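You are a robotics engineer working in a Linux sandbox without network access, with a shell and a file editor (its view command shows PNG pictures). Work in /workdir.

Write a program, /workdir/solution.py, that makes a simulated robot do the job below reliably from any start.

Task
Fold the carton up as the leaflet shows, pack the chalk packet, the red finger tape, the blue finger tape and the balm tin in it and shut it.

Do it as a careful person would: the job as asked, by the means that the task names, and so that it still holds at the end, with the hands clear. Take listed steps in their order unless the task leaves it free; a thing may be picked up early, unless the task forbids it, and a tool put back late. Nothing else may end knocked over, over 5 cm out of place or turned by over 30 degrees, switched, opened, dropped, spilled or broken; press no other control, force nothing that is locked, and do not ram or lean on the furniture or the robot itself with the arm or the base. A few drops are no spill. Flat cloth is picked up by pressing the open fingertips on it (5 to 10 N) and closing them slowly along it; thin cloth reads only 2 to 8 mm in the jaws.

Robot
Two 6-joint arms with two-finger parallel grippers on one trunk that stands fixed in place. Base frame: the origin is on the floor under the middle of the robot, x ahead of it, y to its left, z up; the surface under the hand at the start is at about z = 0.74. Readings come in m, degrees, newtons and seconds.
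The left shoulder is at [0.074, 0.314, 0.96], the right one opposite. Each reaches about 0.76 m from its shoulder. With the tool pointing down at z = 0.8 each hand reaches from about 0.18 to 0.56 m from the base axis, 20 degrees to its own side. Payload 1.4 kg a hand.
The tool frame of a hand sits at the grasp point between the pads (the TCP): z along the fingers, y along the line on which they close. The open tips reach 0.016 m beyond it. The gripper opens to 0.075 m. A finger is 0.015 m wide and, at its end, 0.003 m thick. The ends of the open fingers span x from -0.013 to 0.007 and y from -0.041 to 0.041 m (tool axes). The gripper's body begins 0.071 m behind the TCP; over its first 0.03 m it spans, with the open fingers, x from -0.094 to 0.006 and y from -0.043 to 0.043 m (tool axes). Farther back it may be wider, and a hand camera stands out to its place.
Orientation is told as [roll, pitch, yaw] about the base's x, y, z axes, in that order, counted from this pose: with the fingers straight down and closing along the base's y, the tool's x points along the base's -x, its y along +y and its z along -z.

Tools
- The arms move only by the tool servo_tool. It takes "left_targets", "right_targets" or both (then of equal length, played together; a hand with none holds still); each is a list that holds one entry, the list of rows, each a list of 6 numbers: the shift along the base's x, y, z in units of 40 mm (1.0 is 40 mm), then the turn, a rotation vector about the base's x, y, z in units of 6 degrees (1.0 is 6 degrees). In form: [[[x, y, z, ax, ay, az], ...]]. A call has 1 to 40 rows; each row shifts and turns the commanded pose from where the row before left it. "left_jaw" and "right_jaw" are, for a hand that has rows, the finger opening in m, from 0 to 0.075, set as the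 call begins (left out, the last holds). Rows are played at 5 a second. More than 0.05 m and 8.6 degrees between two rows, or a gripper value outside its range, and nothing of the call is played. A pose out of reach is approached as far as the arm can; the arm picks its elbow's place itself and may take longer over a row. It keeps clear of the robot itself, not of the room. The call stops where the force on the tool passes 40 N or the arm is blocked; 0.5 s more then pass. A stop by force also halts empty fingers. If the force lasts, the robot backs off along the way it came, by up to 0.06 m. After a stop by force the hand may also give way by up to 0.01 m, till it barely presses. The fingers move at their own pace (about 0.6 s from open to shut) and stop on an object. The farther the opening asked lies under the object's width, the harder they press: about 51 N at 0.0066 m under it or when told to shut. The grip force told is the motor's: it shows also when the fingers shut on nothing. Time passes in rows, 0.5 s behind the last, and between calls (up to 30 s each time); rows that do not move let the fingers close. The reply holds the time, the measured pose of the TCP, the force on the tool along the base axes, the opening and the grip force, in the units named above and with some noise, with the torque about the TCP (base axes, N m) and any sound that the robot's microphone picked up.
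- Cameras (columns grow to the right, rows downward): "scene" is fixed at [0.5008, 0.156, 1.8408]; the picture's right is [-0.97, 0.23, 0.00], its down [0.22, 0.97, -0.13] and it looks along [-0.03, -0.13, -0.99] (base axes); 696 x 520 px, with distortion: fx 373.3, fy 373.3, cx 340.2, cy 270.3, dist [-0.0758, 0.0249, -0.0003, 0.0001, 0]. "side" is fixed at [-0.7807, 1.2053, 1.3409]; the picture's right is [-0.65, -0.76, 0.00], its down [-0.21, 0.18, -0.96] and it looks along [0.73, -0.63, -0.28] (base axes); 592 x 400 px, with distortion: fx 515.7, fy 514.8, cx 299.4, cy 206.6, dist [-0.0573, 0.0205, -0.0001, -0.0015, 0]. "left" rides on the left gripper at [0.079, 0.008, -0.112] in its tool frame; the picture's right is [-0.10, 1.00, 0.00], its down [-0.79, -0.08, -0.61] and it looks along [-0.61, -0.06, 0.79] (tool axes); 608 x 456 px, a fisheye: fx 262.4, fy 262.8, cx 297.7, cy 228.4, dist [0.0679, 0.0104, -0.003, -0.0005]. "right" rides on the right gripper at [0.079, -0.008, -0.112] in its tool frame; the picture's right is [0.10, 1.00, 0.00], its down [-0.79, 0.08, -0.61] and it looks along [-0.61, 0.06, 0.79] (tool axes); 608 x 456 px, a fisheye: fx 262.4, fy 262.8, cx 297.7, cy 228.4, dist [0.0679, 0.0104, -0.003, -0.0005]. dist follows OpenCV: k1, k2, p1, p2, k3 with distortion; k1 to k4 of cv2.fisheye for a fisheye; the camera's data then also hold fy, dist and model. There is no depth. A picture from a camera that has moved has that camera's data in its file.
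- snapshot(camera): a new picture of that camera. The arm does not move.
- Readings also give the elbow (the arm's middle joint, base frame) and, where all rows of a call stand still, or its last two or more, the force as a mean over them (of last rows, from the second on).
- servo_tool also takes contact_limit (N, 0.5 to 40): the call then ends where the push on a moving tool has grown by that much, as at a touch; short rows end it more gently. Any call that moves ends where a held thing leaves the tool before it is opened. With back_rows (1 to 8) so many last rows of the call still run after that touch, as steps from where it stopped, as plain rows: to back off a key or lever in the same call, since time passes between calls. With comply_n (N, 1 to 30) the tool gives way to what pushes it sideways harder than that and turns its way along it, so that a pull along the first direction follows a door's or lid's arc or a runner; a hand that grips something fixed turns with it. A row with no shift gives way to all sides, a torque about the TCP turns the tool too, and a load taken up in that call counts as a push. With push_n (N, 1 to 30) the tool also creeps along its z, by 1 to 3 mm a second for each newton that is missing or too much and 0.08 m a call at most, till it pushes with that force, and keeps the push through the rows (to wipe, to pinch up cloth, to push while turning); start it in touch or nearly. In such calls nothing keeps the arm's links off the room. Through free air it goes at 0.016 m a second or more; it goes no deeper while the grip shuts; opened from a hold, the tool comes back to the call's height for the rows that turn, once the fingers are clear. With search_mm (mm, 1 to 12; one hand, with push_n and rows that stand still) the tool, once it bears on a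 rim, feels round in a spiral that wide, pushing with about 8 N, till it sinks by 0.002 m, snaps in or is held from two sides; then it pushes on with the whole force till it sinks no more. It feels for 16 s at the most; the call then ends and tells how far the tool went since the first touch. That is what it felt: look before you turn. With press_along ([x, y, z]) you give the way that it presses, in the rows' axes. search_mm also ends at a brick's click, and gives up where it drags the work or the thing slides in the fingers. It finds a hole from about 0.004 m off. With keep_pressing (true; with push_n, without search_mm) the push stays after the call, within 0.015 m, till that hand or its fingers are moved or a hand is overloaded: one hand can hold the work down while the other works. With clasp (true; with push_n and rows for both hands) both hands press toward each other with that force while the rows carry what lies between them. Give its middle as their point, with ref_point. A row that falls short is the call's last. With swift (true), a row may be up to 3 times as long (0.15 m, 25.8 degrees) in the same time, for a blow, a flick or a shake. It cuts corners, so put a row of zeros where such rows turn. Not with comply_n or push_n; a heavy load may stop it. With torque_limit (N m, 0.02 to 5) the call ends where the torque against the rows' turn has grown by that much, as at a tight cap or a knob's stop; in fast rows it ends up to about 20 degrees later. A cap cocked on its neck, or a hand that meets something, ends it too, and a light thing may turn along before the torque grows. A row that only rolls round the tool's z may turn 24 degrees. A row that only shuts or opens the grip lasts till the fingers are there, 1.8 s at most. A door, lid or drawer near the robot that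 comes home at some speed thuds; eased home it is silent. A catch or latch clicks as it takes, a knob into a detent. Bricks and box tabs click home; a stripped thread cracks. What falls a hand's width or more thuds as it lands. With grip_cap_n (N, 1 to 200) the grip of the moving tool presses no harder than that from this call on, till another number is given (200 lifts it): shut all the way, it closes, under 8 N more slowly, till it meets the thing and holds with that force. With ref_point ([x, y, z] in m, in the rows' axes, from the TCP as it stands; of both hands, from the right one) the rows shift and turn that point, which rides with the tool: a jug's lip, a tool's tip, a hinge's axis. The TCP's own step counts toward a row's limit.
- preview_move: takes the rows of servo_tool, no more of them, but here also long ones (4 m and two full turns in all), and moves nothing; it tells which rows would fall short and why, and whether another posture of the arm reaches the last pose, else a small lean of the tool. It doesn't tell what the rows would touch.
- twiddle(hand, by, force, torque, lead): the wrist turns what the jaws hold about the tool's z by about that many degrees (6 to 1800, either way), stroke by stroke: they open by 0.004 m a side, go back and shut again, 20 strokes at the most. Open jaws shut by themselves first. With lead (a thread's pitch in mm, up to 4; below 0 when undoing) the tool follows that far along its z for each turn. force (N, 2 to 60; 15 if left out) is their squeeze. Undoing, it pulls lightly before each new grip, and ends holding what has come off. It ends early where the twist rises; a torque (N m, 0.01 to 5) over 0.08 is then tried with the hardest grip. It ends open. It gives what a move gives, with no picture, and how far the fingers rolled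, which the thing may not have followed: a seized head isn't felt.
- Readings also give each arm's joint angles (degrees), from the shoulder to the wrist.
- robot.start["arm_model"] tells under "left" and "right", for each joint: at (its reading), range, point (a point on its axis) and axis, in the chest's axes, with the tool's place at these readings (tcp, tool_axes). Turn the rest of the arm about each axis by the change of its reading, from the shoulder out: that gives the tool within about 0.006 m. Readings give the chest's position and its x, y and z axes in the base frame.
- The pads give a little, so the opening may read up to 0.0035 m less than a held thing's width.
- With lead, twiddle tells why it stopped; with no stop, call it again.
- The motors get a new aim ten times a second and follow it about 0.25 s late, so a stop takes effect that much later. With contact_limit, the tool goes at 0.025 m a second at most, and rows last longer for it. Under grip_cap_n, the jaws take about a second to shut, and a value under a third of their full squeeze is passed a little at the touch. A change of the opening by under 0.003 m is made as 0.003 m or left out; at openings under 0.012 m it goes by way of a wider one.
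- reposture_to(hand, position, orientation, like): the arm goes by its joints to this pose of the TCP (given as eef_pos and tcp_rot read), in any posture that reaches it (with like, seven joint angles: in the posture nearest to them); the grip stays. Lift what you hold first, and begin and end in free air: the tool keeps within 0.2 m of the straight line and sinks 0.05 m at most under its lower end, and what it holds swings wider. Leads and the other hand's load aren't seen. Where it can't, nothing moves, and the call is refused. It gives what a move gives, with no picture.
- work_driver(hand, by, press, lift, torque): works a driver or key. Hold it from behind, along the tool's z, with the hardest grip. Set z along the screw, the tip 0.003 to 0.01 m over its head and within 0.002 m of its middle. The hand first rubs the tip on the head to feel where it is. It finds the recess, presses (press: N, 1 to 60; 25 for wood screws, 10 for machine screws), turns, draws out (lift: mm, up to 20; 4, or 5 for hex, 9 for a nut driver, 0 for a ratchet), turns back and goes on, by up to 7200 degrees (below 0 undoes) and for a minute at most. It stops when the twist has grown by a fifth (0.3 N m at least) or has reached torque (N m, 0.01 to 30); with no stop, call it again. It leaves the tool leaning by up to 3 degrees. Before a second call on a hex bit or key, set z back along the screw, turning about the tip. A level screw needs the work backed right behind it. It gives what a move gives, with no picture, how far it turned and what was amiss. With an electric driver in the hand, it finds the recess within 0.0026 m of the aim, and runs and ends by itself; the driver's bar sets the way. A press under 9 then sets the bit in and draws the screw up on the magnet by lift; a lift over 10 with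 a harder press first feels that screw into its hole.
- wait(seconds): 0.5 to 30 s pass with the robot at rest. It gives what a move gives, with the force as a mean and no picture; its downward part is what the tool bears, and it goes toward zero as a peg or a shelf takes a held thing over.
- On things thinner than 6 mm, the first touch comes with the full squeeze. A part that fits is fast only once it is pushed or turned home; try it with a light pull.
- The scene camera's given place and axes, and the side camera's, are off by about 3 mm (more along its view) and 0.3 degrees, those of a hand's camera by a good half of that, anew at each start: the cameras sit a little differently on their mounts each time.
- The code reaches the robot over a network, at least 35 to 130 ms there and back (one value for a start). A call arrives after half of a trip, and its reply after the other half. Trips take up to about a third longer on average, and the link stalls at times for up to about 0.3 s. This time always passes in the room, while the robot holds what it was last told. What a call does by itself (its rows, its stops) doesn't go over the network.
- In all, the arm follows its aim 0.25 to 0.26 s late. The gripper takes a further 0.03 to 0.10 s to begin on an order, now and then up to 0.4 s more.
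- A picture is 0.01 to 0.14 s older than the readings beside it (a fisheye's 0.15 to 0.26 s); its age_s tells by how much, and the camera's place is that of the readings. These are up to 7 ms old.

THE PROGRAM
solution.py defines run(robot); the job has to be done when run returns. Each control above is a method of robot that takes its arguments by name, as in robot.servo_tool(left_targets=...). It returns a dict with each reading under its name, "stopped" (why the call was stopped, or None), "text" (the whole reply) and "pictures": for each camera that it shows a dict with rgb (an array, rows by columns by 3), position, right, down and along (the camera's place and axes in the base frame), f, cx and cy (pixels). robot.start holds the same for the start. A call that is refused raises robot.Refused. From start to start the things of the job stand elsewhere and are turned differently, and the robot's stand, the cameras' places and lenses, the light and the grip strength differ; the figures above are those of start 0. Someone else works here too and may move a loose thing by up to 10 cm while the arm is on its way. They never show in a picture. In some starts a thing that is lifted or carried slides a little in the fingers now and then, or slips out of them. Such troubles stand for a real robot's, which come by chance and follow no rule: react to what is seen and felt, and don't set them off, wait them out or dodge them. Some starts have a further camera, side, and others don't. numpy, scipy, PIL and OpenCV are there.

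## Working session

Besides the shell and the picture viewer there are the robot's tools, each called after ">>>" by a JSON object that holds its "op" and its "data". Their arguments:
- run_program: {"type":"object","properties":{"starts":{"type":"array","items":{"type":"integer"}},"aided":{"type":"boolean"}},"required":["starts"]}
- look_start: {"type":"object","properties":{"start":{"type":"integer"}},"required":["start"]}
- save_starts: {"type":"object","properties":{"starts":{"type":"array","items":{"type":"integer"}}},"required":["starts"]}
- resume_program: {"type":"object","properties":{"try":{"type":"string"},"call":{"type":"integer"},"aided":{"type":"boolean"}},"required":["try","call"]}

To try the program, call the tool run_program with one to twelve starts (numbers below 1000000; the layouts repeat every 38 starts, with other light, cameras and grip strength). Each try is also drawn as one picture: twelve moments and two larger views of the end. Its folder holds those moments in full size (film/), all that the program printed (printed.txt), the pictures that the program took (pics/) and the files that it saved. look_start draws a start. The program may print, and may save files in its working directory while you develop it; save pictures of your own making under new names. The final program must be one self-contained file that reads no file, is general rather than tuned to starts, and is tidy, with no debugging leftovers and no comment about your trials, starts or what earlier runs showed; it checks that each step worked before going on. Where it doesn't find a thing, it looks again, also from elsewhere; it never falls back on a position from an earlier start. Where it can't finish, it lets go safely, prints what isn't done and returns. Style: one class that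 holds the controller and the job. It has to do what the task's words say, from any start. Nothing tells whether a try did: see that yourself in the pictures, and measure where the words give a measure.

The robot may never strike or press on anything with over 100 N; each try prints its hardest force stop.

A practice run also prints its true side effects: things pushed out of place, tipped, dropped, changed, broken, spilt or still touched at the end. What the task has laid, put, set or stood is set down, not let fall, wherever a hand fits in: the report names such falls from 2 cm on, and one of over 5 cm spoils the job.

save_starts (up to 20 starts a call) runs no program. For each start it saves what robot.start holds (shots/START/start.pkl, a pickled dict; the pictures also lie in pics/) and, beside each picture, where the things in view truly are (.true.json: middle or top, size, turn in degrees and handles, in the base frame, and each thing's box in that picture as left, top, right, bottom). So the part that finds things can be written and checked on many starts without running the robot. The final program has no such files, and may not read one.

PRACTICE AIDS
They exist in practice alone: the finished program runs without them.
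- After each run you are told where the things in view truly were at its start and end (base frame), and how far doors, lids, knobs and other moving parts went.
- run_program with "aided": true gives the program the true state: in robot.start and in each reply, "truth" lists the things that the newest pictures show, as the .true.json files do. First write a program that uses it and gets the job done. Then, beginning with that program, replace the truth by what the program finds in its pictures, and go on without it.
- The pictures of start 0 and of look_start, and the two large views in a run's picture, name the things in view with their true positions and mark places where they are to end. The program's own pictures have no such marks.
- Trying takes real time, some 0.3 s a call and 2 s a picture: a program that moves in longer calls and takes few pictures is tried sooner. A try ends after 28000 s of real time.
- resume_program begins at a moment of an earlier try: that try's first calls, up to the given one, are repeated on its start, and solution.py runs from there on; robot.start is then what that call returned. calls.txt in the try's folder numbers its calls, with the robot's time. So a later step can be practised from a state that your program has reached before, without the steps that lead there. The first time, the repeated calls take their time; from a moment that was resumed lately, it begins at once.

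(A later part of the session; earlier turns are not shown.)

```bash
cd /workdir && cat build.py; cat devtail.py 2>/dev/null || ls; cat x_extra.py
```

```text
# python3 build.py [experiment file]  -> solution.py (with dev tail when an experiment is given)
import sys,glob
s=''
for f in sorted(glob.glob('/workdir/src/*.py')):
    t=open(f).read().strip('\n')
    s+=('' if not s else '\n\n' if t.startswith('    ') else '\n\n\n')+t
s+='\n'
open('/workdir/core.py','w').write(s)
if len(sys.argv)>1: s+='\n\n'+open('/workdir/devtail.py').read()+'\n'+open(sys.argv[1]).read()
open('/workdir/solution.py','w').write(s)
compile(s,'solution.py','exec')
import pickle, os, glob, traceback, time as _time
np.set_printoptions(precision=3,suppress=True,linewidth=200)
def _name(n): return n[7:].replace('lid flap','flap').replace('lid wing','wing')
def _ab(n): return ''.join(w[0] for w in n.split())
_SKIP=('robot','f','inside')
class Dev(CartonPacker):
    """Logs, saves pictures and states; the truth (if aided) is only logged."""
    def __init__(s,robot,res=None):
        s.f=open('log.txt','w'); s.k=0; s.truth=[]; s.ang={}; s.tplace=None; s.off=np.zeros(2); s.t0=_time.time(); s.stage=''
        if res:
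            d=glob.glob(f'/workdir/runs/{res[0]:03d}_start{res[2]}')[0]; s.__dict__.update(pickle.load(open(glob.glob(f'{d}/st_{res[1]:04d}*.pkl')[0],'rb'))); s.robot=robot; s.t0=_time.time()
            for h,A in s.arms.items():
                if not hasattr(A,'bias'): A.bias=s.chain(h,TRUE_POSTURE)[2][:3]; A.error[10:13]+=A.bias@A.error[:6]; A.press=26
        else: super().__init__(robot)
    def log(s,*a): print(s.k,*a,file=s.f,flush=True)
    def mark(s,name):
        s.log('####',name,f"t={s.now['time']:.0f} real={_time.time()-s.t0:.0f}"); pickle.dump({k:v for k,v in vars(s).items() if k not in _SKIP},open(f'st_{s.k:04d}.pkl','wb'))
    def call(s,control,**a):
        s.k+=1; r=super().call(control,**a)
        if control=='preview_move':
            if 'would fall' in r['text']: s.short=' '.join(r['text'].split())[:200]; print(s.k,s.short,file=open('short.txt','a'))
        else: print(s.k,control,r['text'],file=open('texts.txt','a'))
        if r.get('stopped'): s.log('!! STOP',r['stopped'])
        for l in re.findall('heard:.*',r['text']): s.log('   SOUND',l)
        if control=='snapshot':
            c=a['camera']; s.file=f'p{s.k:04d}{c[:2]}'; cv2.imwrite(s.file+'.png',r['pictures'][c]['rgb'][...,::-1]); s.truth=r.get('truth') or []
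            s.pic={k:v for k,v in r['pictures'][c].items() if k!='rgb'}
            s.ang.update({_name(t['name']):t['now'] for t in s.truth if 'now' in t})
            for t in s.truth:
                if t['name']=='carton': s.tplace=np.r_[t['centre'][:2],t['yaw']]; s.ttilt=t['tilt']
        return r
    def view(s,camera):
        v=super().view(camera)
        pickle.dump(dict(c=camera,view={k:x for k,x in vars(v).items() if k!='colour'},table=s.table_colour[camera],seed=1,truth=s.truth,ang=s.ang,tplace=s.tplace,place=s.place,folds=s.folds,items=s.items,
            q=s.joints(camera)-FLEX*s.load(camera) if camera in HANDS else None,pose=s.pose(camera) if camera in HANDS else None),open(s.file+'.pkl','wb'))
        return v
    def fit(s,*a,**k):
        r=super().fit(*a,**k); s.quality=0,r[2]; return r
    def note(s,view,unsure):
        pickle.dump(unsure,open(s.file+'.uns','wb'))
        try: super().note(view,unsure)
        finally:
            o=f'  {s.file[-2:]} {s.place[:2].round(3)} {s.place[2]:.1f} q={s.quality[1]:.2f}'
            if s.tplace is not None: o+=f' e={np.r_[(s.place[:2]-s.tplace[:2]-s.off)*1e3,wrap(s.place[2]-s.tplace[2])].round(1)}'+(f' TILT{s.ttilt}' if s.ttilt>1 else '')
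            seen={_name(t['name']) for t in s.truth if 'now' in t}
            s.log(o,*[f"{_ab(p)}={s.folds[p]:.0f}"+(f'/{s.ang[p]:.0f}' if p in seen else '') for p in PARTS if p in unsure or p in seen and abs(s.ang[p]-s.folds[p])>5])
    def survey(s):
        super().survey()
        if s.tplace is not None: s.off=s.place[:2]-s.tplace[:2]
        s.log('survey',s.place,'off',s.off*1e3,f'edge {s.edge:.3f} wall {s.wall:.3f}',{k[:4]:v.round(2) for k,v in s.items.items()})
    def plan_work(s):
        super().plan_work(); s.log(f'foot {s.foot:.3f} bench',s.bench,s.far_bench)
    def calibrate(s,hand,sp):
        r=super().calibrate(hand,sp); s.log('calibrated',hand,r,np.degrees(s.arms[hand].error[:6]).round(1),(s.arms[hand].error[[10,11,12,17,18,19]]*1e3).round(1)); return r
    def find_item(s,view,name,*a):
        r=super().find_item(view,name,*a); e=''
        T=[t for t in s.truth if t['name'] in name]
        if T and r[1] is not None:
            t=min(T,key=lambda t:np.linalg.norm(t['centre'][:2]-r[1][:2])); e=f"e={((r[1][:2]-t['centre'][:2]-s.off)*1e3).round()} z={t['centre'][2]} tilt={t['tilt']}"
        if view.fisheye: s.log('   item',name[:4],f'{r[0]:.2f}',r[1],e)
        return r
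    def recover(s):
        import sys; x=sys.exc_info()[1]
        if x: s.log('!! FAULT',repr(x),[(f.name,f.lineno) for f in traceback.extract_tb(x.__traceback__)][1:],getattr(s,'short','') if 'short' in str(x) or 'too ' in str(x) else '')
        super().recover()
    def play(s,plans,*a,**k):
        super().play(plans,*a,**k)
        for h in plans:
            A=s.arms[h]; print(s.k,h[0],int(A.force.any()),*np.degrees(A.goal-s.joints(h)).round(2),*A.heading.round(1),*np.degrees(A.goal).round(),*np.degrees(A.goal-(plans[h][-2][:6] if len(plans[h])>1 else A.goal)).round(2),file=open('joints.txt','a'))
            t=s.arms[h].spot; w=s.aim(h,t); p=s.place_of(h,t); q=p
            if s.place is not None: q=about(UP,-s.place[2])@(p-np.r_[s.place[:2],TABLE])
            print(s.k,h[0],(q*1e3).round(),'err',((p-w.at)*1e3).round(1),'dr',np.degrees(between(w.turn,s.pose(h)[1])).round(),'F',s.push(h,t).round(),'w',round(s.width(h)*1e3,1),'g',s.now[h+'_gripper_force'],file=open('moves.txt','a'))
        import sys; f=sys._getframe(1); names=[]
        while f: names.append(f.f_code.co_name); f=f.f_back
        if s.truth and set(names)&set(PEEK) and 'travel' not in names and 'rise' not in names:
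            s.peek(PEEK[(set(names)&set(PEEK)).pop()])
    def peek(s,parts):
        seen=set(); keep=s.file
        for cam in 'scene',s.back,s.front:
            if not set(parts)<=seen: s.call('snapshot',camera=cam); seen|={_name(t['name']) for t in s.truth if 'now' in t}
        s.file=keep; s.log('      ~',*[f"{_ab(p)}={s.ang[p]:.0f}" for p in parts if p in seen],f'tilt{s.ttilt}' if s.ttilt>1 else '')
PEEK={'close_lid':['back wall','lid','flap','left wing','right wing']}
def _traced(name,marks):
    def f(s,*a,**k):
        if marks: s.mark(name+' '+' '.join(str(x) for x in a if isinstance(x,(str,int))))
        else: s.log(' >',name,*[x if isinstance(x,str) else round(float(x),3) for x in a if isinstance(x,(str,int,float))])
        return getattr(CartonPacker,name)(s,*a,**k)
    setattr(Dev,name,f)
for _n in 'make_room bring fold_side fold_ear right_side fold_front crease_wing crease_flap fold_back pack_item shut'.split(): _traced(_n,True)
for _n in 'start_fold swing start_ear squeeze_ear lift_front roll_front press_wall_top lift_lid push_back_wall set_aside draw_near carry search close_lid press_lid'.split(): _traced(_n,False)
def _flat(c):
    n=lambda:c.near
    return [('get_bearings',c.get_bearings),('make_room',c.make_room),('far',lambda:c.fold_side(-n())),('bring',lambda:c.bring(c.bench)),('near',lambda:c.fold_side(n())),
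      ('be1',lambda:(c.withdraw(c.front),c.fold_ear(c.back,n()))),('be2',lambda:c.fold_ear(c.back,-n())),('fe1',lambda:(c.withdraw(c.back),c.fold_ear(c.front,n()))),('fe2',lambda:c.fold_ear(c.front,-n())),
      ('rs1',lambda:c.right_side(-n())),('rs2',lambda:c.right_side(n())),('front',c.fold_front),('w1',lambda:c.crease_wing(-n())),('w2',lambda:c.crease_wing(n())),('flap',c.crease_flap),('back',c.fold_back)]+[(k[:4].strip(),lambda k=k:c.pack_item(k)) for k in ITEMS]+[('shut',c.shut)]
def dev(robot,res=None,first=None,last=None):
    c=Dev(robot,res)
    try:
        if not first and not last: c.work()
        else:
            L=_flat(c); names=[k for k,_ in L]
            for k,f in L[names.index(first or names[0]):names.index(last or names[-1])+1]: f()
        c.mark('end')
    except Exception as x: c.log('EXC',[(f.name,f.lineno) for f in traceback.extract_tb(x.__traceback__)],repr(x))
    c.call('snapshot',camera='scene'); c.log('truth',{_ab(k):round(v) for k,v in c.ang.items()})
def _x(c):
    hand='left'
    for name,side,jaw,tilt,trick in (('shut',X,0,0,0),('near',-X,JAW,-2.2,0),('far',X,JAW,-2.2,0),('far40',X,.04,-2.2,0),('relax',X,JAW,-2.2,1),('relax2',X,JAW,-2.2,2),('roll',X,.055,20,0)):
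            turn=slant(Y,0,-side,tilt)
            spot=finger(turn,side,jaw*.85)
            foot=np.r_[.36+side[0]*jaw/2,.09,TABLE]
            try:
                c.travel(hand,Way(foot+.008*UP,turn,spot=spot),jaw); last=''
                for F in (12,18,20,22,24,26,28,30,32):
                    w=Way(foot,turn,-F*UP,spot); rows=c.line(hand,[w],.004,5)
                    A=c.arms[hand]; q=rows[-1][:6]; cmd=q+FRICTION*A.heading+A.droop+w.force@c.lever(hand,q,spot)*(1/STIFFNESS+FLEX)
                    try:
                        if trick and F>12:
                            low=cmd-trick*FRICTION*np.sign(w.force@c.lever(hand,q,spot))
                            c.send({hand:[cmd,cmd,cmd,low,low]},{}); A.force=w.force; cmd=low
                        else: c.move({hand:w},step=.004)
                        ok=1
                    except Fault as f: ok=0; msg=str(f)[29:55]
                    j=c.joints(hand); a=c.chain(hand,cmd); b=c.chain(hand,j)
                    if not ok: c.log(name,'last',last); c.log(name,F,msg); raise Fault('x')
                    last=f"{F} dq {np.degrees(cmd-j).round(1)} dp {((a[0]-b[0])*1e3).round()} dr {np.degrees(between(b[1],a[1])).round(1)} F {c.now['left_wrist_force']} T {c.now['left_torque']} z {c.now['left_eef_pos'][2]}"
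                c.log(name,'never',last)
                c.rise(hand,TABLE+.1)
            except Fault as f:
                if str(f)!='x': c.log('fault',f)
                c.take_over(hand); c.rise(hand,TABLE+.1); c.find_command(hand)
    c.withdraw(hand)
_f=_flat; _flat=lambda c:_f(c)+[('x',lambda:_x(c))]
```

```bash
cd /workdir && cat sm.py lg.sh mv.sh rd.py pn.py mk.sh sub.py; nproc; free -g
```

```text
# compact trace: python3 sm.py RUN [start]
import sys,glob,re
A=dict(start_fold='P',swing='S',start_ear='E',squeeze_ear='Q',lift_front='L',roll_front='R',press_wall_top='T',lift_lid='LL',push_back_wall='PB',set_aside='aside',draw_near='draw',carry='C',search='search',close_lid='CL',press_lid='PL')
for d in sorted(glob.glob(f"runs/{int(sys.argv[1]):03d}_start{sys.argv[2] if len(sys.argv)>2 else '*'}")):
    o=[d[14:]+':']; key=None; n=0
    for l in open(d+'/log.txt'):
        w=l.split()
        if w[1]=='####':
            a=w[2]; key={'fold_side':r'\b[lr]s','right_side':r'\b[lr]s','fold_ear':r'\b[lr][fb]e','crease_wing':r'\b[lr]w','crease_flap':r'\bf','fold_back':r'\bbw','fold_front':r'\b(?:fw|iw)','shut':r'\b(?:bw|l|f)'}.get(a); first=a not in('right_side',)
            o.append('|'+{'fold_side':'s','right_side':'rs','fold_ear':'e','crease_wing':'w','crease_flap':'fl','fold_back':'bk','fold_front':'fr','make_room':'room','pack_item':w[3][:3],'bring':'br'}.get(a,a)+(f'@{w[0]}' if a in('fold_front','fold_back','shut','end','make_room') or w[3][:3]=='cha' else ''))
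        elif w[1]=='>': o.append(A.get(w[2],w[2])+(w[3][:2] if w[2] in('set_aside','search') else '')); first=False
        elif w[1]=='!!': o.append(f'<{w[0]} '+re.sub(r"\s+"," ",' '.join(w[2:]).replace('the ',''))[:60]+'>') if w[2]=='FAULT' else 0
        elif w[1]=='SOUND': o.append('♪'+('' if 'click' in l else ' '.join(w[3:6])))
        elif w[1] in('le','ri'):
            if o[-1].startswith('|br') or o[-1]=='.' or o[-1].strip('.')=='': o.append('.') if not key else 0
            if key and not first:
                m=re.findall(key+r'=(-?\d+)(/-?\d+)?',l)[:2 if 'fw' in key else 1 if 'bw|' not in key else 3]
                o.append(','.join(a+(b if b and abs(int(a)-int(b[1:]))>3 else '' if b else '?') for a,b in m))
        elif w[1]=='EXC': o.append(l[-200:])
    print(re.sub(r'(?<=\.) \.','.',' '.join(o)).replace(' |','|'))
#!/bin/bash
# lg.sh nLines [run [start]]   (G=pattern filters)
cd /workdir; R=$(printf %03d ${2:-$((10#$(ls runs|tail -1|cut -c1-3)))})
for D in runs/${R}_start${3:-*}; do echo $D
sed -E 's/\. +/ /g; s/\.\]/]/g; s/\[ +/[/g; s/ +\]/]/g; s/ +/ /g; s/array//g; s/\b0\.([0-9])/.\1/g' $D/log.txt | grep -E "${G:-.}" | cut -c1-${W:-230} | tail -n $1; done
#!/bin/bash
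# mv.sh FROM TO [run [start]]
cd /workdir; R=$(printf %03d ${3:-$((10#$(ls runs|tail -1|cut -c1-3)))})
awk -v a=$1 -v b=$2 '$1>=a&&$1<=b' runs/${R}_start${4:-*}/moves.txt | sed -E 's/\. +/ /g; s/\.\]/]/g; s/\[ +/[/g; s/ +\]/]/g; s/ +/ /g; s/-0([] ])/0\1/g; s/\b0\.([0-9])/.\1/g'
# python3 rd.py RUN_startN FROM TO HAND : readings
import re,sys
T=re.split(r'\n(?=\d+ [a-z_]+ )',open(f'runs/{sys.argv[1]}/texts.txt').read()); h=sys.argv[4]
for t in T:
    k=int(t.split()[0])
    if 'eef_pos' not in t or not int(sys.argv[2])<=k<=int(sys.argv[3]): continue
    g=lambda n:re.search(h+'_'+n+r': (.*)',t)[1].replace(', ',' ').replace('0.','.').replace(' .0 ',' ')
    print(k,t.split()[1][:5],re.search(r'time: (\S+)',t)[1],g('eef_pos'),g('joint angles'),'F',g('wrist_force'),g('torque'),g('width'),'STOP' if 'stopped' in t else '')
# python3 pn.py GLOB : one line per pinch: load share on the heel (-1 claw .. +1 heel), widths, result
import sys,glob,re,numpy as np
from scipy.spatial.transform import Rotation as Ro
for d in sorted(glob.glob('runs/'+sys.argv[1])):
    T={int(t.split()[0]):t for t in re.split(r'\n(?=\d+ [a-z_]+ )',open(d+'/texts.txt').read())}
    L=open(d+'/log.txt').read().split('\n'); stage=''
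    g=lambda t,h,n:np.array(eval(re.search(h+'_'+n+r': (.*)',t)[1]))
    for i,l in enumerate(L):
        w=l.split()
        if len(w)>2 and w[1]=='####': stage=w[2][-5:]+' '+(w[3] if '=' not in w[3] else '')
        if len(w)>2 and w[2]=='start_fold':
            k=int(w[0]); h=w[3]; nx=next(x for x in L[i+1:] if x.split()[1] in('le','ri','!!')); e=int(nx.split()[0])
            ts=[T[j] for j in range(k+1,e+1) if j in T and 'eef_pos' in T[j] and g(T[j],h,'wrist_force')[2]>11 and g(T[j],h,'eef_pos')[2]<.79]
            if not ts: print(d[14:],stage,'none'); continue
            R=lambda t:Ro.from_euler('xyz',g(t,h,'tcp_rot'),degrees=True).as_matrix()@np.diag([-1,1,-1])
            s=np.sign((R(ts[-1])[:,2]-R(ts[0])[:,2])@R(ts[0])[:,1]); out=R(ts[0])[:,1]*s   # fingers swing toward out
            ax=np.cross(-out,[0,0,1])
            o=[f"{(g(t,h,'torque')@ax)/(g(t,h,'wrist_force')[2]*g(t,h,'width')/2):.1f}/{g(t,h,'width')*1e3:.0f}" for t in ts]
            r=re.findall(r'\b(?:[lr][sw]|iw|f)=(-?\d+/?-?\d*)',nx)
            print(d[14:],stage,h[0],w[4][:4],' '.join(o),'->',*r[:1] or [nx[:30]])
export OMP_NUM_THREADS=1 OPENBLAS_NUM_THREADS=1; python3 mock.py $@ | grep -v "^Trying" | sed -E 's/make_room://g; s/the //g; s/FAULT //g; s/\((cha|red|blu|bal) (5|8|17|20|26|35|44)\) ?//g; s/ [0-9]+s / /' | grep -vE "^[0-9]+: $" | cut -c1-${W:-230}
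def sub(f,a,b,n=1):
    f='/workdir/src/'+f if not f.startswith('/') else f
    s=open(f).read(); assert s.count(a)>=1,(f,a); assert n==0 or s.count(a)==1,('many',a); open(f,'w').write(s.replace(a,b))
def between(f,a,b,new):
    f='/workdir/src/'+f if not f.startswith('/') else f
    s=open(f).read(); i=s.index(a); j=s.index(b,i+1) if b else len(s); open(f,'w').write(s[:i]+new+s[j:])
2
               total        used        free      shared  buff/cache   available
Mem:               3           0           1           0           2           3
Swap:              0           0           0
```

```bash
cd /workdir && python3 pn.py "092_*" | cut -c1-150; python3 sm.py 92 | cut -c1-900
```

```text
194 _side 1 r 0.0 1.0/75 1.1/75 1.1/69 1.2/66 1.2/66 1.2/65 0.9/63 0.6/61 -> 27/20
194 _side -1 r 0.0 -0.5/74 0.1/74 0.7/69 0.9/66 1.0/66 1.1/64 0.9/63 0.5/60 -> 19/20
194 front  r 0.0 -0.9/74 -0.7/74 0.2/70 0.1/69 0.8/36 -> 0/-0
194 front  r 0.0 -0.9/75 -0.7/74 0.2/70 0.1/70 1.0/37 -> 0/-0
194 front  r 0.0 -0.3/75 0.3/75 0.4/70 0.6/70 0.9/68 0.8/66 0.5/56 -> 13/7
194 front  r 13.3 -0.9/75 -0.7/74 -0.1/70 0.1/69 1.0/35 -> 10/5
194 front  r 10.2 -0.9/74 -0.6/74 -0.1/70 0.0/69 1.1/38 -> 15/5
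194 front  r 15.1 -0.9/74 -0.7/74 -0.1/69 0.0/68 1.0/39 -> 14/5
194 front  r 13.8 -0.8/75 -0.6/74 -0.0/70 -0.0/69 0.9/38 -> 11/5
194 front  r 11.0 -0.9/74 -0.6/74 -0.0/70 0.0/69 1.0/35 -> 13/5
194 front  r 12.9 -0.9/75 -0.6/74 -0.1/70 0.2/65 1.1/36 -> 14/5
194 front  r 13.9 -0.9/74 -0.7/74 -0.0/70 0.4/66 1.0/34 -> 10/5
194 front  r 9.84 0.2/74 0.4/74 0.8/72 0.6/71 0.9/62 0.7/50 1.3/38 -> 22/16
47 _side -1 l 0.0 0.5/75 1.0/75 0.9/69 0.9/66 1.0/66 1.0/64 0.8/62 0.5/60 -> 30/21
47 _side 1 l 0.0 0.3/75 0.5/75 0.7/69 -> 512 !! STOP stopped in row 1 (
47 _side 1 l 0.0 0.6/75 0.6/75 0.8/69 1.0/64 1.1/62 1.1/62 1.2/61 0.9/59 0.6/57 -> 19/19
47 front  l 0.0 -0.1/75 0.2/75 0.2/70 0.5/66 0.6/66 1.1/65 0.9/64 0.6/61 -> 13/9
47 front  l 12.8 0.1/75 0.3/75 0.3/70 0.5/66 0.5/66 1.0/64 0.8/61 0.5/56 -> 30/21
47 _wing -1 r 0.0 -0.2/75 1.1/75 0.7/71 0.8/71 1.1/67 0.6/60 0.4/37 -> 19/18
47 _wing 1 none
47 bring  r 0.0 0.1/75 0.3/75 0.5/69 0.5/65 0.6/65 1.1/64 0.7/60 0.2/54 -> 24/26
47 _flap  r 0.0 -0.8/75 0.3/75 0.4/70 0.9/66 0.9/66 1.0/64 0.6/61 0.2/56 -> 27/27
49 _side -1 l 0.0 -0.5/75 0.6/75 0.6/68 0.7/66 0.8/66 0.7/35 -> 0/0
49 _side -1 l 0.0 0.0/75 0.8/75 0.5/69 0.8/65 1.1/63 0.6/43 -> 6/7
49 _side -1 l 5.75 -0.5/75 0.6/75 0.6/69 1.0/65 1.0/65 0.9/63 0.6/56 0.3/45 -> 20/19
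49 _side 1 l 0.0 0.9/75 1.0/75 1.2/68 -> 529 !! FAULT Fault('the carton
50 _side -1 l 0.0 0.3/75 0.4/75 0.5/69 0.8/67 0.9/67 1.0/66 0.4/34 -> 7/7
50 _side -1 l 6.58 0.2/74 0.5/74 0.5/70 0.6/70 0.9/68 0.7/64 0.2/55 -> 27/24
50 _side 1 l 0.0 0.0/75 -> 480 !! STOP stopped in row 8 (
50 _side 1 l 0.0 0.0/75 -> 500 !! STOP stopped in row 8 (
50 _side 1 l -0.0 0.0/75 -> 520 !! STOP stopped in row 8 (
50 _side 1 l 0.09 0.0/75 -> 540 !! STOP stopped in row 8 (
50 _side 1 l 0.12 0.0/75 -> 560 !! STOP stopped in row 8 (
50 _side 1 l 0.04 0.0/75 -> 580 !! STOP stopped in row 8 (
50 _side 1 l 0.04 0.0/75 -> 600 !! STOP stopped in row 8 (
50 _side 1 l 0.0 0.0/75 -> 620 !! STOP stopped in row 8 (
50 _side 1 l 0.05 0.0/75 -> 640 !! STOP stopped in row 8 (
50 _side 1 l 0.12 0.0/75 -> 660 !! STOP stopped in row 8 (
50 _side 1 l 0.08 0.0/75 -> 680 !! STOP stopped in row 8 (
50 _side 1 l -0.0 0.0/75 -> 700 !! STOP stopped in row 8 (
53 _side -1 l 0.0 -0.0/75 1.0/75 0.8/68 0.9/66 0.9/66 0.9/62 0.5/36 -> 4/4
53 _side -1 l 4.15 -0.2/75 0.8/75 0.9/68 0.9/66 0.9/60 0.9/60 1.0/59 0.7/56 0.5/45 -> 22/17
53 _side 1 l 0.0 0.9/75 1.1/75 1.1/68 1.1/67 1.1/67 1.2/66 1.0/64 0.6/61 -> 26/22
53 front  l 0.0 -0.9/75 0.2/75 0.3/69 0.5/67 0.6/67 0.9/66 0.8/64 0.6/61 -> 12/5
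53 front  l 11.9 -0.3/75 0.3/75 0.3/69 0.7/67 0.7/67 0.9/65 0.8/62 0.4/57 -> 21/14
53 _wing -1 r 0.0 1.1/75 1.0/75 0.7/69 1.1/66 1.2/66 1.1/64 0.7/61 0.3/56 -> 23/26
53 _wing 1 r 0.0 0.8/75 1.0/75 1.1/68 1.1/66 1.1/66 1.1/64 0.7/61 0.4/56 -> 24/26
53 _flap  r 0.0 -0.3/75 0.2/75 0.4/69 0.7/67 0.7/67 1.1/66 0.8/62 0.3/57 -> 27/27
57 _side -1 l 0.0 -0.1/75 0.8/75 0.7/69 0.8/66 1.1/60 1.2/60 1.2/59 0.7/36 -> 7/8
57 _side -1 l 7.44 -0.6/75 0.4/75 0.4/69 1.0/66 1.0/66 1.0/63 0.8/59 0.5/51 -> 24/21
57 _side 1 l 0.0 0.9/74 1.0/74 1.0/68 1.0/66 1.0/66 1.1/65 0.8/63 0.5/60 -> 18/21
57 front  l 0.0 0.1/75 0.3/75 0.4/70 1.0/66 1.0/66 1.0/65 0.9/63 0.7/59 -> 14/9
57 front  l 14.3 0.1/75 0.4/75 0.3/70 0.9/66 1.0/66 0.9/64 0.8/61 0.5/57 -> 25/21
60 _side -1 l 0.0 0.5/74 1.1/75 0.9/68 0.9/67 1.0/67 1.1/66 0.9/64 0.6/61 -> 27/21
60 _side 1 l 0.0 0.3/75 0.5/75 0.7/69 1.0/66 1.0/66 1.2/64 0.9/63 0.5/60 -> 19/21
60 front  l 0.0 -0.8/74 0.2/74 0.3/70 0.4/70 0.9/67 0.8/65 0.6/60 -> 13/8
60 front  l 13.2 -0.6/75 0.2/75 0.4/70 0.8/66 0.9/65 0.8/64 0.8/61 0.4/55 -> 20/19
60 _wing -1 r 0.0 0.5/75 -0.7/75 -1.1/72 -> 988 !! STOP stopped in row 2 (
60 _wing -1 r 0.0 -0.5/75 0.7/75 0.9/72 1.1/72 1.2/70 -> 1016 !! STOP stopped in row 9 
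60 _wing -1 r 12.4 -0.6/74 0.1/74 0.9/71 0.8/71 1.0/68 0.5/58 -> 1046 !! STOP stopped in row 9 
60 _wing 1 none
60 bring  none
60 bring  none
60 bring  none
60 bring  r 0.0 0.6/75 0.9/75 0.7/68 0.9/64 0.8/61 0.8/61 1.0/59 0.5/52 0.3/37 -> 18/16
60 _flap  r 0.0 0.0/75 0.4/75 0.6/69 0.4/65 0.5/65 1.0/64 0.7/61 0.3/54 -> 23/24
63 _side -1 l 0.0 1.1/74 1.1/75 0.7/68 1.0/65 1.1/65 1.0/37 -> 2/2
63 _side -1 l 1.84 -0.7/74 1.0/74 1.1/68 1.1/68 1.1/68 1.2/67 0.9/65 0.5/60 -> 26/20
63 _side 1 none
63 bring  l 0.0 0.9/75 1.0/75 0.7/69 1.0/65 1.1/65 1.1/64 0.8/61 0.4/47 -> 17/17
63 bring  l 16.5 0.8/75 1.0/75 0.6/69 1.1/65 1.0/65 0.9/61 0.7/53 0.5/44 -> 30/26
63 front  l 0.0 0.1/75 0.4/75 0.4/69 1.0/66 1.0/66 1.0/65 0.9/62 0.6/51 -> 9/6
63 front  l 9.41 0.2/75 0.4/75 0.6/70 0.9/65 1.0/65 0.9/64 0.8/61 0.6/50 -> 15/12
63 front  l 15.2 0.3/75 0.5/75 0.4/69 0.9/65 1.0/65 0.9/63 0.8/58 0.5/48 -> 18/19
74 _side 1 r 0.0 -0.3/75 0.9/75 0.7/69 1.0/66 1.0/66 1.1/65 0.7/34 -> 4/4
74 _side 1 r 3.92 -0.1/75 1.0/75 0.6/69 1.0/66 0.9/66 1.1/65 0.8/61 0.3/54 -> 26/20
74 _side -1 r 0.0 0.8/74 1.0/75 1.0/68 1.0/67 1.0/67 1.1/66 0.8/64 0.6/60 -> 32/22
74 front  r 0.0 -0.4/74 0.2/74 0.3/70 0.5/66 0.6/66 1.1/65 0.9/64 0.8/60 -> 12/7
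74 front  r 11.9 -0.1/75 0.2/75 0.3/70 0.8/66 0.7/66 1.0/64 0.9/61 0.7/56 -> 19/14
74 _wing 1 l 0.0 0.9/75 0.9/75 0.9/68 0.9/67 0.9/67 1.0/66 0.5/35 -> 7/8
74 _wing 1 l 6.71 1.0/75 0.9/75 0.9/68 0.9/66 0.9/59 0.9/59 0.9/57 0.5/53 0.2/44 -> 24/26
74 _wing -1 l 0.0 0.0/74 -> 1205 !! STOP stopped in row 8 
74 _wing -1 l 0.24 1.0/74 1.2/75 1.2/68 1.1/67 1.2/67 1.2/65 0.8/62 0.3/57 -> 24/27
74 _flap  l 0.0 -0.7/74 0.3/74 0.5/70 0.9/66 0.9/66 1.0/64 0.7/61 0.3/56 -> 25/27
194:|room@252 asidech C asidebl C asidebl C|br ...|s P 27/20 S 89|br ..|s P 19 S 95|e E 46 Q 85|e E 51 Q 90|e E 49 Q 91|e E 48 Q 93|rs 81? S 90?|rs 86? S 93?|fr@807 P 0 P 0 P 13/7 P 10/5 P 15/5 P 14/5 P 11/5 P 13/5 P 14/5 P 10/5 P 22/16 L 48,24/18|end@1115
47:|room@282 asidebl C asidech C|br ...|s P 30/21 S 90|br ..|s P <512 FAULT Fault('stopped in row 1 (left hand): force on tool pas> 0 P 19 S 95|e E 46 Q 79 Q 93|e E 53 Q 91|e E 51 Q 91|e E 50 Q 91|rs 83? S 91?|rs 86? S 92?|fr@860 P 13/9 P 30/21 L 0/45,92/22 L 28/48,63/22 R ♪ 92/98 T |w P 19 S 97|w P <1131 FAULT OutOfReach('work is too near for right hand') [('act',>|br ... P S|fl P 27 S 61|bk@1315 LL 16 PB 32?|cha@1383 C|red C|blu C|bal C|shut@1552 CL PL 85?,96,65/85|end@1807
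49:|room@257|br ....|s P 0 P 6 P 20 S 89|br ..|s P ♪thud, thud <529 FAULT Fault('carton is not to be seen') [('<lambda>', 1187),> <544 FAULT Fault('carton is not to be seen') [('<lambda>', 1187),> <559 FAULT Fault('carton is not to be seen') [('<lambda>', 1187),> <574 FAULT Fault('carton is not to be seen') [('<lambda>', 1187),> <589 FAULT Fault('carton is not to be seen') [('<lambda>', 1187),> <604 FAULT Fault('carton is not to be seen') [('<lambda>', 1187),> <619 FAULT Fault('carton is not to be seen') [('<lambda>', 1187),> <634 FAULT Fault('carton is not to be seen') [('<lambda>', 1187),> <649 FAULT Fault('carton is not to be seen') [('<lambda>', 1187),> <664 FAULT Fault('carton is not to be seen') [('<lambda>', 1187),> <679 FAULT Fault('carton is not to be seen') [('<lambda>', 1187),> <694 FAULT Fault('carton is not to be seen') [('<lambda>', 1187),>|end@694
50:|room@252 asidere C|br ...|s P 7 P 27 S 90|br ..|s P <480 FAULT Fault('stopped in row 8 (left hand): arm was blocked (> 0 P <500 FAULT Fault('stopped in row 8 (left hand): arm was blocked (> -0 P <520 FAULT Fault('stopped in row 8 (left hand): arm was blocked (> 0 P <540 FAULT Fault('stopped in row 8 (left hand): arm was blocked (> 0 P <560 FAULT Fault('stopped in row 8 (left hand): arm was blocked (> 0 P <580 FAULT Fault('stopped in row 8 (left hand): arm was blocked (> 0 P <600 FAULT Fault('stopped in row 8 (left hand): arm was blocked (> 0 P <620 FAULT Fault('stopped in row 8 (left hand): arm was blocked (> 0 P <640 FAULT Fault('stopped in row 8 (left hand): arm was blocked (> 0 P <660 FAULT Fault('stopped in row 8 (left hand): arm was blocked (> 0 P <680 FAULT Fault('stopped in row 8 (left hand): arm was blocked (> -0 P <700 FAULT Fault('stopped in row 8 (left hand): arm was block
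53:|room@252 asidere C asidech C|br .....|s P 4 P 22/17 S 89|br ..|s P 26/22 S 96|e E 46 Q 83|e E 55 Q 93|e E 48 Q 90|e E 50 Q 92|rs 83? S 90?|rs 87? S 92?|fr@863 P 12/5 P 21/14 L 46,25/17 R ♪ 92/99 T |w P 23 S 100|w P 24 S 96|fl P 27 S 60|bk@1258 LL 15 PB 33?|cha@1326 C|red C|blu asidebl C C|bal C|shut@1538 CL PL 85?,97,63/85|end@1798
57:|room@257 asidere C asidebl C|br ...|s P 7 P 24 S 89|br ..|s P 18 S 96|e E 46 Q 84|e E 48 Q 91|e E 49 Q 90|e E 52 Q 90|rs 84? S 89?|rs 85? S 93?|fr@816 P 14/9 P 25/21 L 45,29/22 R 88,17/109 R 88,20/103 R 88,20/99 R 88,20/99 R 88,20/99 R 88,17/99 R 88,17/99 R 88,17/99 R 88,17/99|end@1256
60:|room@252 asidebl C <271 FAULT Fault('stopped in row 9 (right hand): arm was blocked;> asidebl <280 FAULT Fault('stopped in row 14 (right hand): arm was blocked> asidebl C|br ...|s P 27/21 S 90|br ..|s P 19 S 95|e E 39 Q <588 FAULT Fault('stopped in row 8 (right hand): arm was blocked;> 81/85|e E 49 Q <649 FAULT Fault('stopped in row 8 (right hand): arm was blocked;> 87|e E 51 Q 90|e E 77/85 Q 77/84|rs 83? S 91?|rs 86? S 93?|fr@810 P 13/8 P 20 L 46,28/20 R ♪ 92/97 T |w P <988 FAULT Fault('stopped in row 2 (right hand): arm was blocked > 0 P <1016 FAULT Fault('stopped in row 9 (right hand): arm was blocked > 12 P <1046 FAULT Fault('stopped in row 9 (right hand): arm was blocked > 17/24 S 96|w P <1116 FAULT OutOfReach('work is too near for right hand') [('act',>|br .... P <1186 FAULT OutOfReach('work is too near for right hand') [('act',>|br ... P <1229 FAULT OutOfReach('work is too nea
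63:|room@252|br ...|s P 2 P 26/20 S 89|br ..|s P <446 FAULT OutOfReach('work is too near for left hand') [('act', >|br ... P P S|e E 48 Q 87|e E 48 Q 88|e E 50 Q 93/88|e E <742 FAULT OutOfReach('work is too far for left hand') [('act', 1>|br ... E Q|rs 81? S 90?|rs 87? S 93?|fr@880 P 9 P 15 P 18 L 46,27/21 R 87,72/101 R 87,68/98 R 87,72/98 R 87,72/98 R 87,68/97 R 87,72/97 R 87,68/97 R 87,72/97|end@1311
64:|room@262 asidebl C asideba draw asideba draw asideba draw asideba searchba <423 FAULT Fault('balm tin is nowhere to be seen') [('<lambda>', > 425 EXC [('dev', 1848), ('work', 437), ('f', 1836), ('make_room', 1500), ('persist', 448), ('<lambda>', 1501)] KeyError('balm tin')

74:|room@282 asidebl C asidere C|br .....|s P 4 P 26/20 S 90|br ..|s P 32/22 S 94|e E 47 Q 84|e E 50 Q 89|e E 48 Q 87|e E 49 Q 90|rs 83? S 90?|rs 87? S 91?|fr@882 P 12/7 P 19/14 L 47,23/16 R 88,56/99 R ♪ 92/97 T |w P 7 P 24 S 96|w P <1205 FAULT Fault('stopped in row 8 (left hand): arm was blocked (> 0 P 24 S 96|fl P 25 S 60|bk@1359 LL 16 PB 33|cha@1427 C|red C|blu C|bal C|shut@1597 CL PL 88?,95,51/85|end@1838
```

```bash
cd /workdir && ./lg.sh 400 92 194 | sed -n 1,22p; ./lg.sh 400 92 64; ./lg.sh 400 92 53 | grep -A14 "pack_item blue"
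```

```text
runs/092_start194
8 survey [.316 .057 338.321] off [-3.787 -1.128] edge .135 wall -.550 {'chal': ([.25, .4 , 102]), 'red ': ([.37, .43, 0]), 'blue': ([.35, -.22, 0]), 'balm': ([.45, -.32, 0])}
8 foot .540 bench [.395 -.055 0] [.375 -.055 0]
128 calibrated left True [.7 -0 .1 -.7 2.5 -2.3] [-4.4 -4.4 -1.5 .7 1.4 .3]
250 calibrated right True [-.3 1.3 .4 2.2 -.6 -2.4] [7.6 -.1 -.3 2 .9 -.6]
252 #### make_room t=239 real=314
252 > set_aside chalk packet
257 item chal .93 [.248 .405 102] e=[1 2] z=.752 tilt=0
259 > carry chalk packet
276 > set_aside blue finger tape
283 item blue .87 [.345 -.219 0] e=[-1 1] z=.75 tilt=0
285 > carry blue finger tape
295 > set_aside blue finger tape
300 item blue .87 [.417 -.198 0] e=[-1 1] z=.75 tilt=0
305 item blue .87 [.416 -.198 0] e=[-2 1] z=.75 tilt=0
307 > carry blue finger tape
324 #### bring t=319 real=400
329 ri [.314 .057] 338.5 q=.74 e=[-1.7 .6 -.5]
356 ri [.358 -.039] 352.6 q=.82 e=[-.2 .7 -.4]
383 ri [.373 -.056] 358.5 q=.84 e=[.5 .5 -.5]
383 #### fold_side 1 t=381 real=480
388 ri [.374 -.057] 358.1 q=.78 e=[1.3 -.5 -.9]
runs/092_start64
8 survey [.417 .143 143.112] off [-1.691 9.145] edge .245 wall -.481 {'chal': ([.63, .4 , 78]), 'red ': ([.5 , .47, 0]), 'blue': ([.56, -.3 , 0]), 'balm': ([.59, -.08, 0])}
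8 foot .675 bench [.41 .055 180] [.385 .055 180]
138 calibrated left True [.2 .3 .7 1.2 1.8 -3.3] [3.3 2.1 -2.1 -2 -1.5 1.6]
260 calibrated right True [-.2 .6 .2 -1.6 -.9 .1] [-6.6 8 -.5 .1 .9 -.9]
262 #### make_room t=240 real=317
262 > set_aside blue finger tape
267 item blue .87 [.561 -.302 0] e=[-1 -0] z=.75 tilt=0
270 > carry blue finger tape
287 > set_aside balm tin
292 item balm .83 [.592 -.075 0] e=[1 2] z=.75 tilt=0
304 > draw_near balm tin
311 > set_aside balm tin
316 item balm .60 [.584 -.084 0] e=[-2 -1] z=.75 tilt=0
321 item balm .82 [.585 -.085 0] e=[-1 -2] z=.75 tilt=0
333 > draw_near balm tin
340 > set_aside balm tin
345 item balm .78 [.563 -.093 0] e=[9 2] z=.765 tilt=90
350 item balm .78 [.565 -.091 0] e=[11 4] z=.765 tilt=90
365 > draw_near balm tin
372 > set_aside balm tin
377 item balm .00 None 
377 > search balm tin
393 item balm .00 None 
397 item balm .00 None 
401 item balm .00 None 
405 item balm .00 None 
411 item balm .00 None 
415 item balm .00 None 
419 item balm .00 None 
423 item balm .00 None 
423 !! FAULT Fault('the balm tin is nowhere to be seen') [('<lambda>', 1501), ('f', 1836), ('set_aside', 1605), ('close_look', 1555), ('f', 1836), ('search', 1518)] 
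425 EXC [('dev', 1848), ('work', 437), ('f', 1836), ('make_room', 1500), ('persist', 448), ('<lambda>', 1501)] KeyError('balm tin')
426 truth {'rbe': 0, 'f': 0, 'rs': 0, 'l': 0, 'lw': 0, 'bw': 0, 'rw': 0, 'rfe': 0, 'lbe': 0, 'fw': 0, 'wt': 0, 'iw': 0, 'lfe': 0, 'ls': 0}
1406 #### pack_item blue finger tape t=1536 real=1949
1417 ri [.415 .054] 178.2 q=.66 e=[0 1.2 .2] rbe=91/86
1417 item blue .00 None 
1426 item blue .86 [.631 -.509 0] e=[-3 -1] z=.75 tilt=0
1426 > set_aside blue finger tape
1431 item blue .86 [.63 -.509 0] e=[-4 -1] z=.75 tilt=0
1433 > carry blue finger tape
1459 ri [.415 .053] 178.2 q=.67 e=[-.1 .2 .2] rbe=92/86
1459 item blue .00 None 
1468 item blue .88 [.538 -.511 0] e=[-1 -3] z=.75 tilt=0
1470 > carry blue finger tape
1495 ri [.418 .05] 177.8 q=.72 e=[3 -2.2 -.2] rbe=92/86
1495 item blue .84 [.383 .089 0] e=[2 1] z=.753 tilt=0
1495 #### pack_item balm tin t=1642 real=2035
1500 ri [.418 .05] 177.9 q=.68 e=[2.8 -2.4 -.1] rbe=92/86
```

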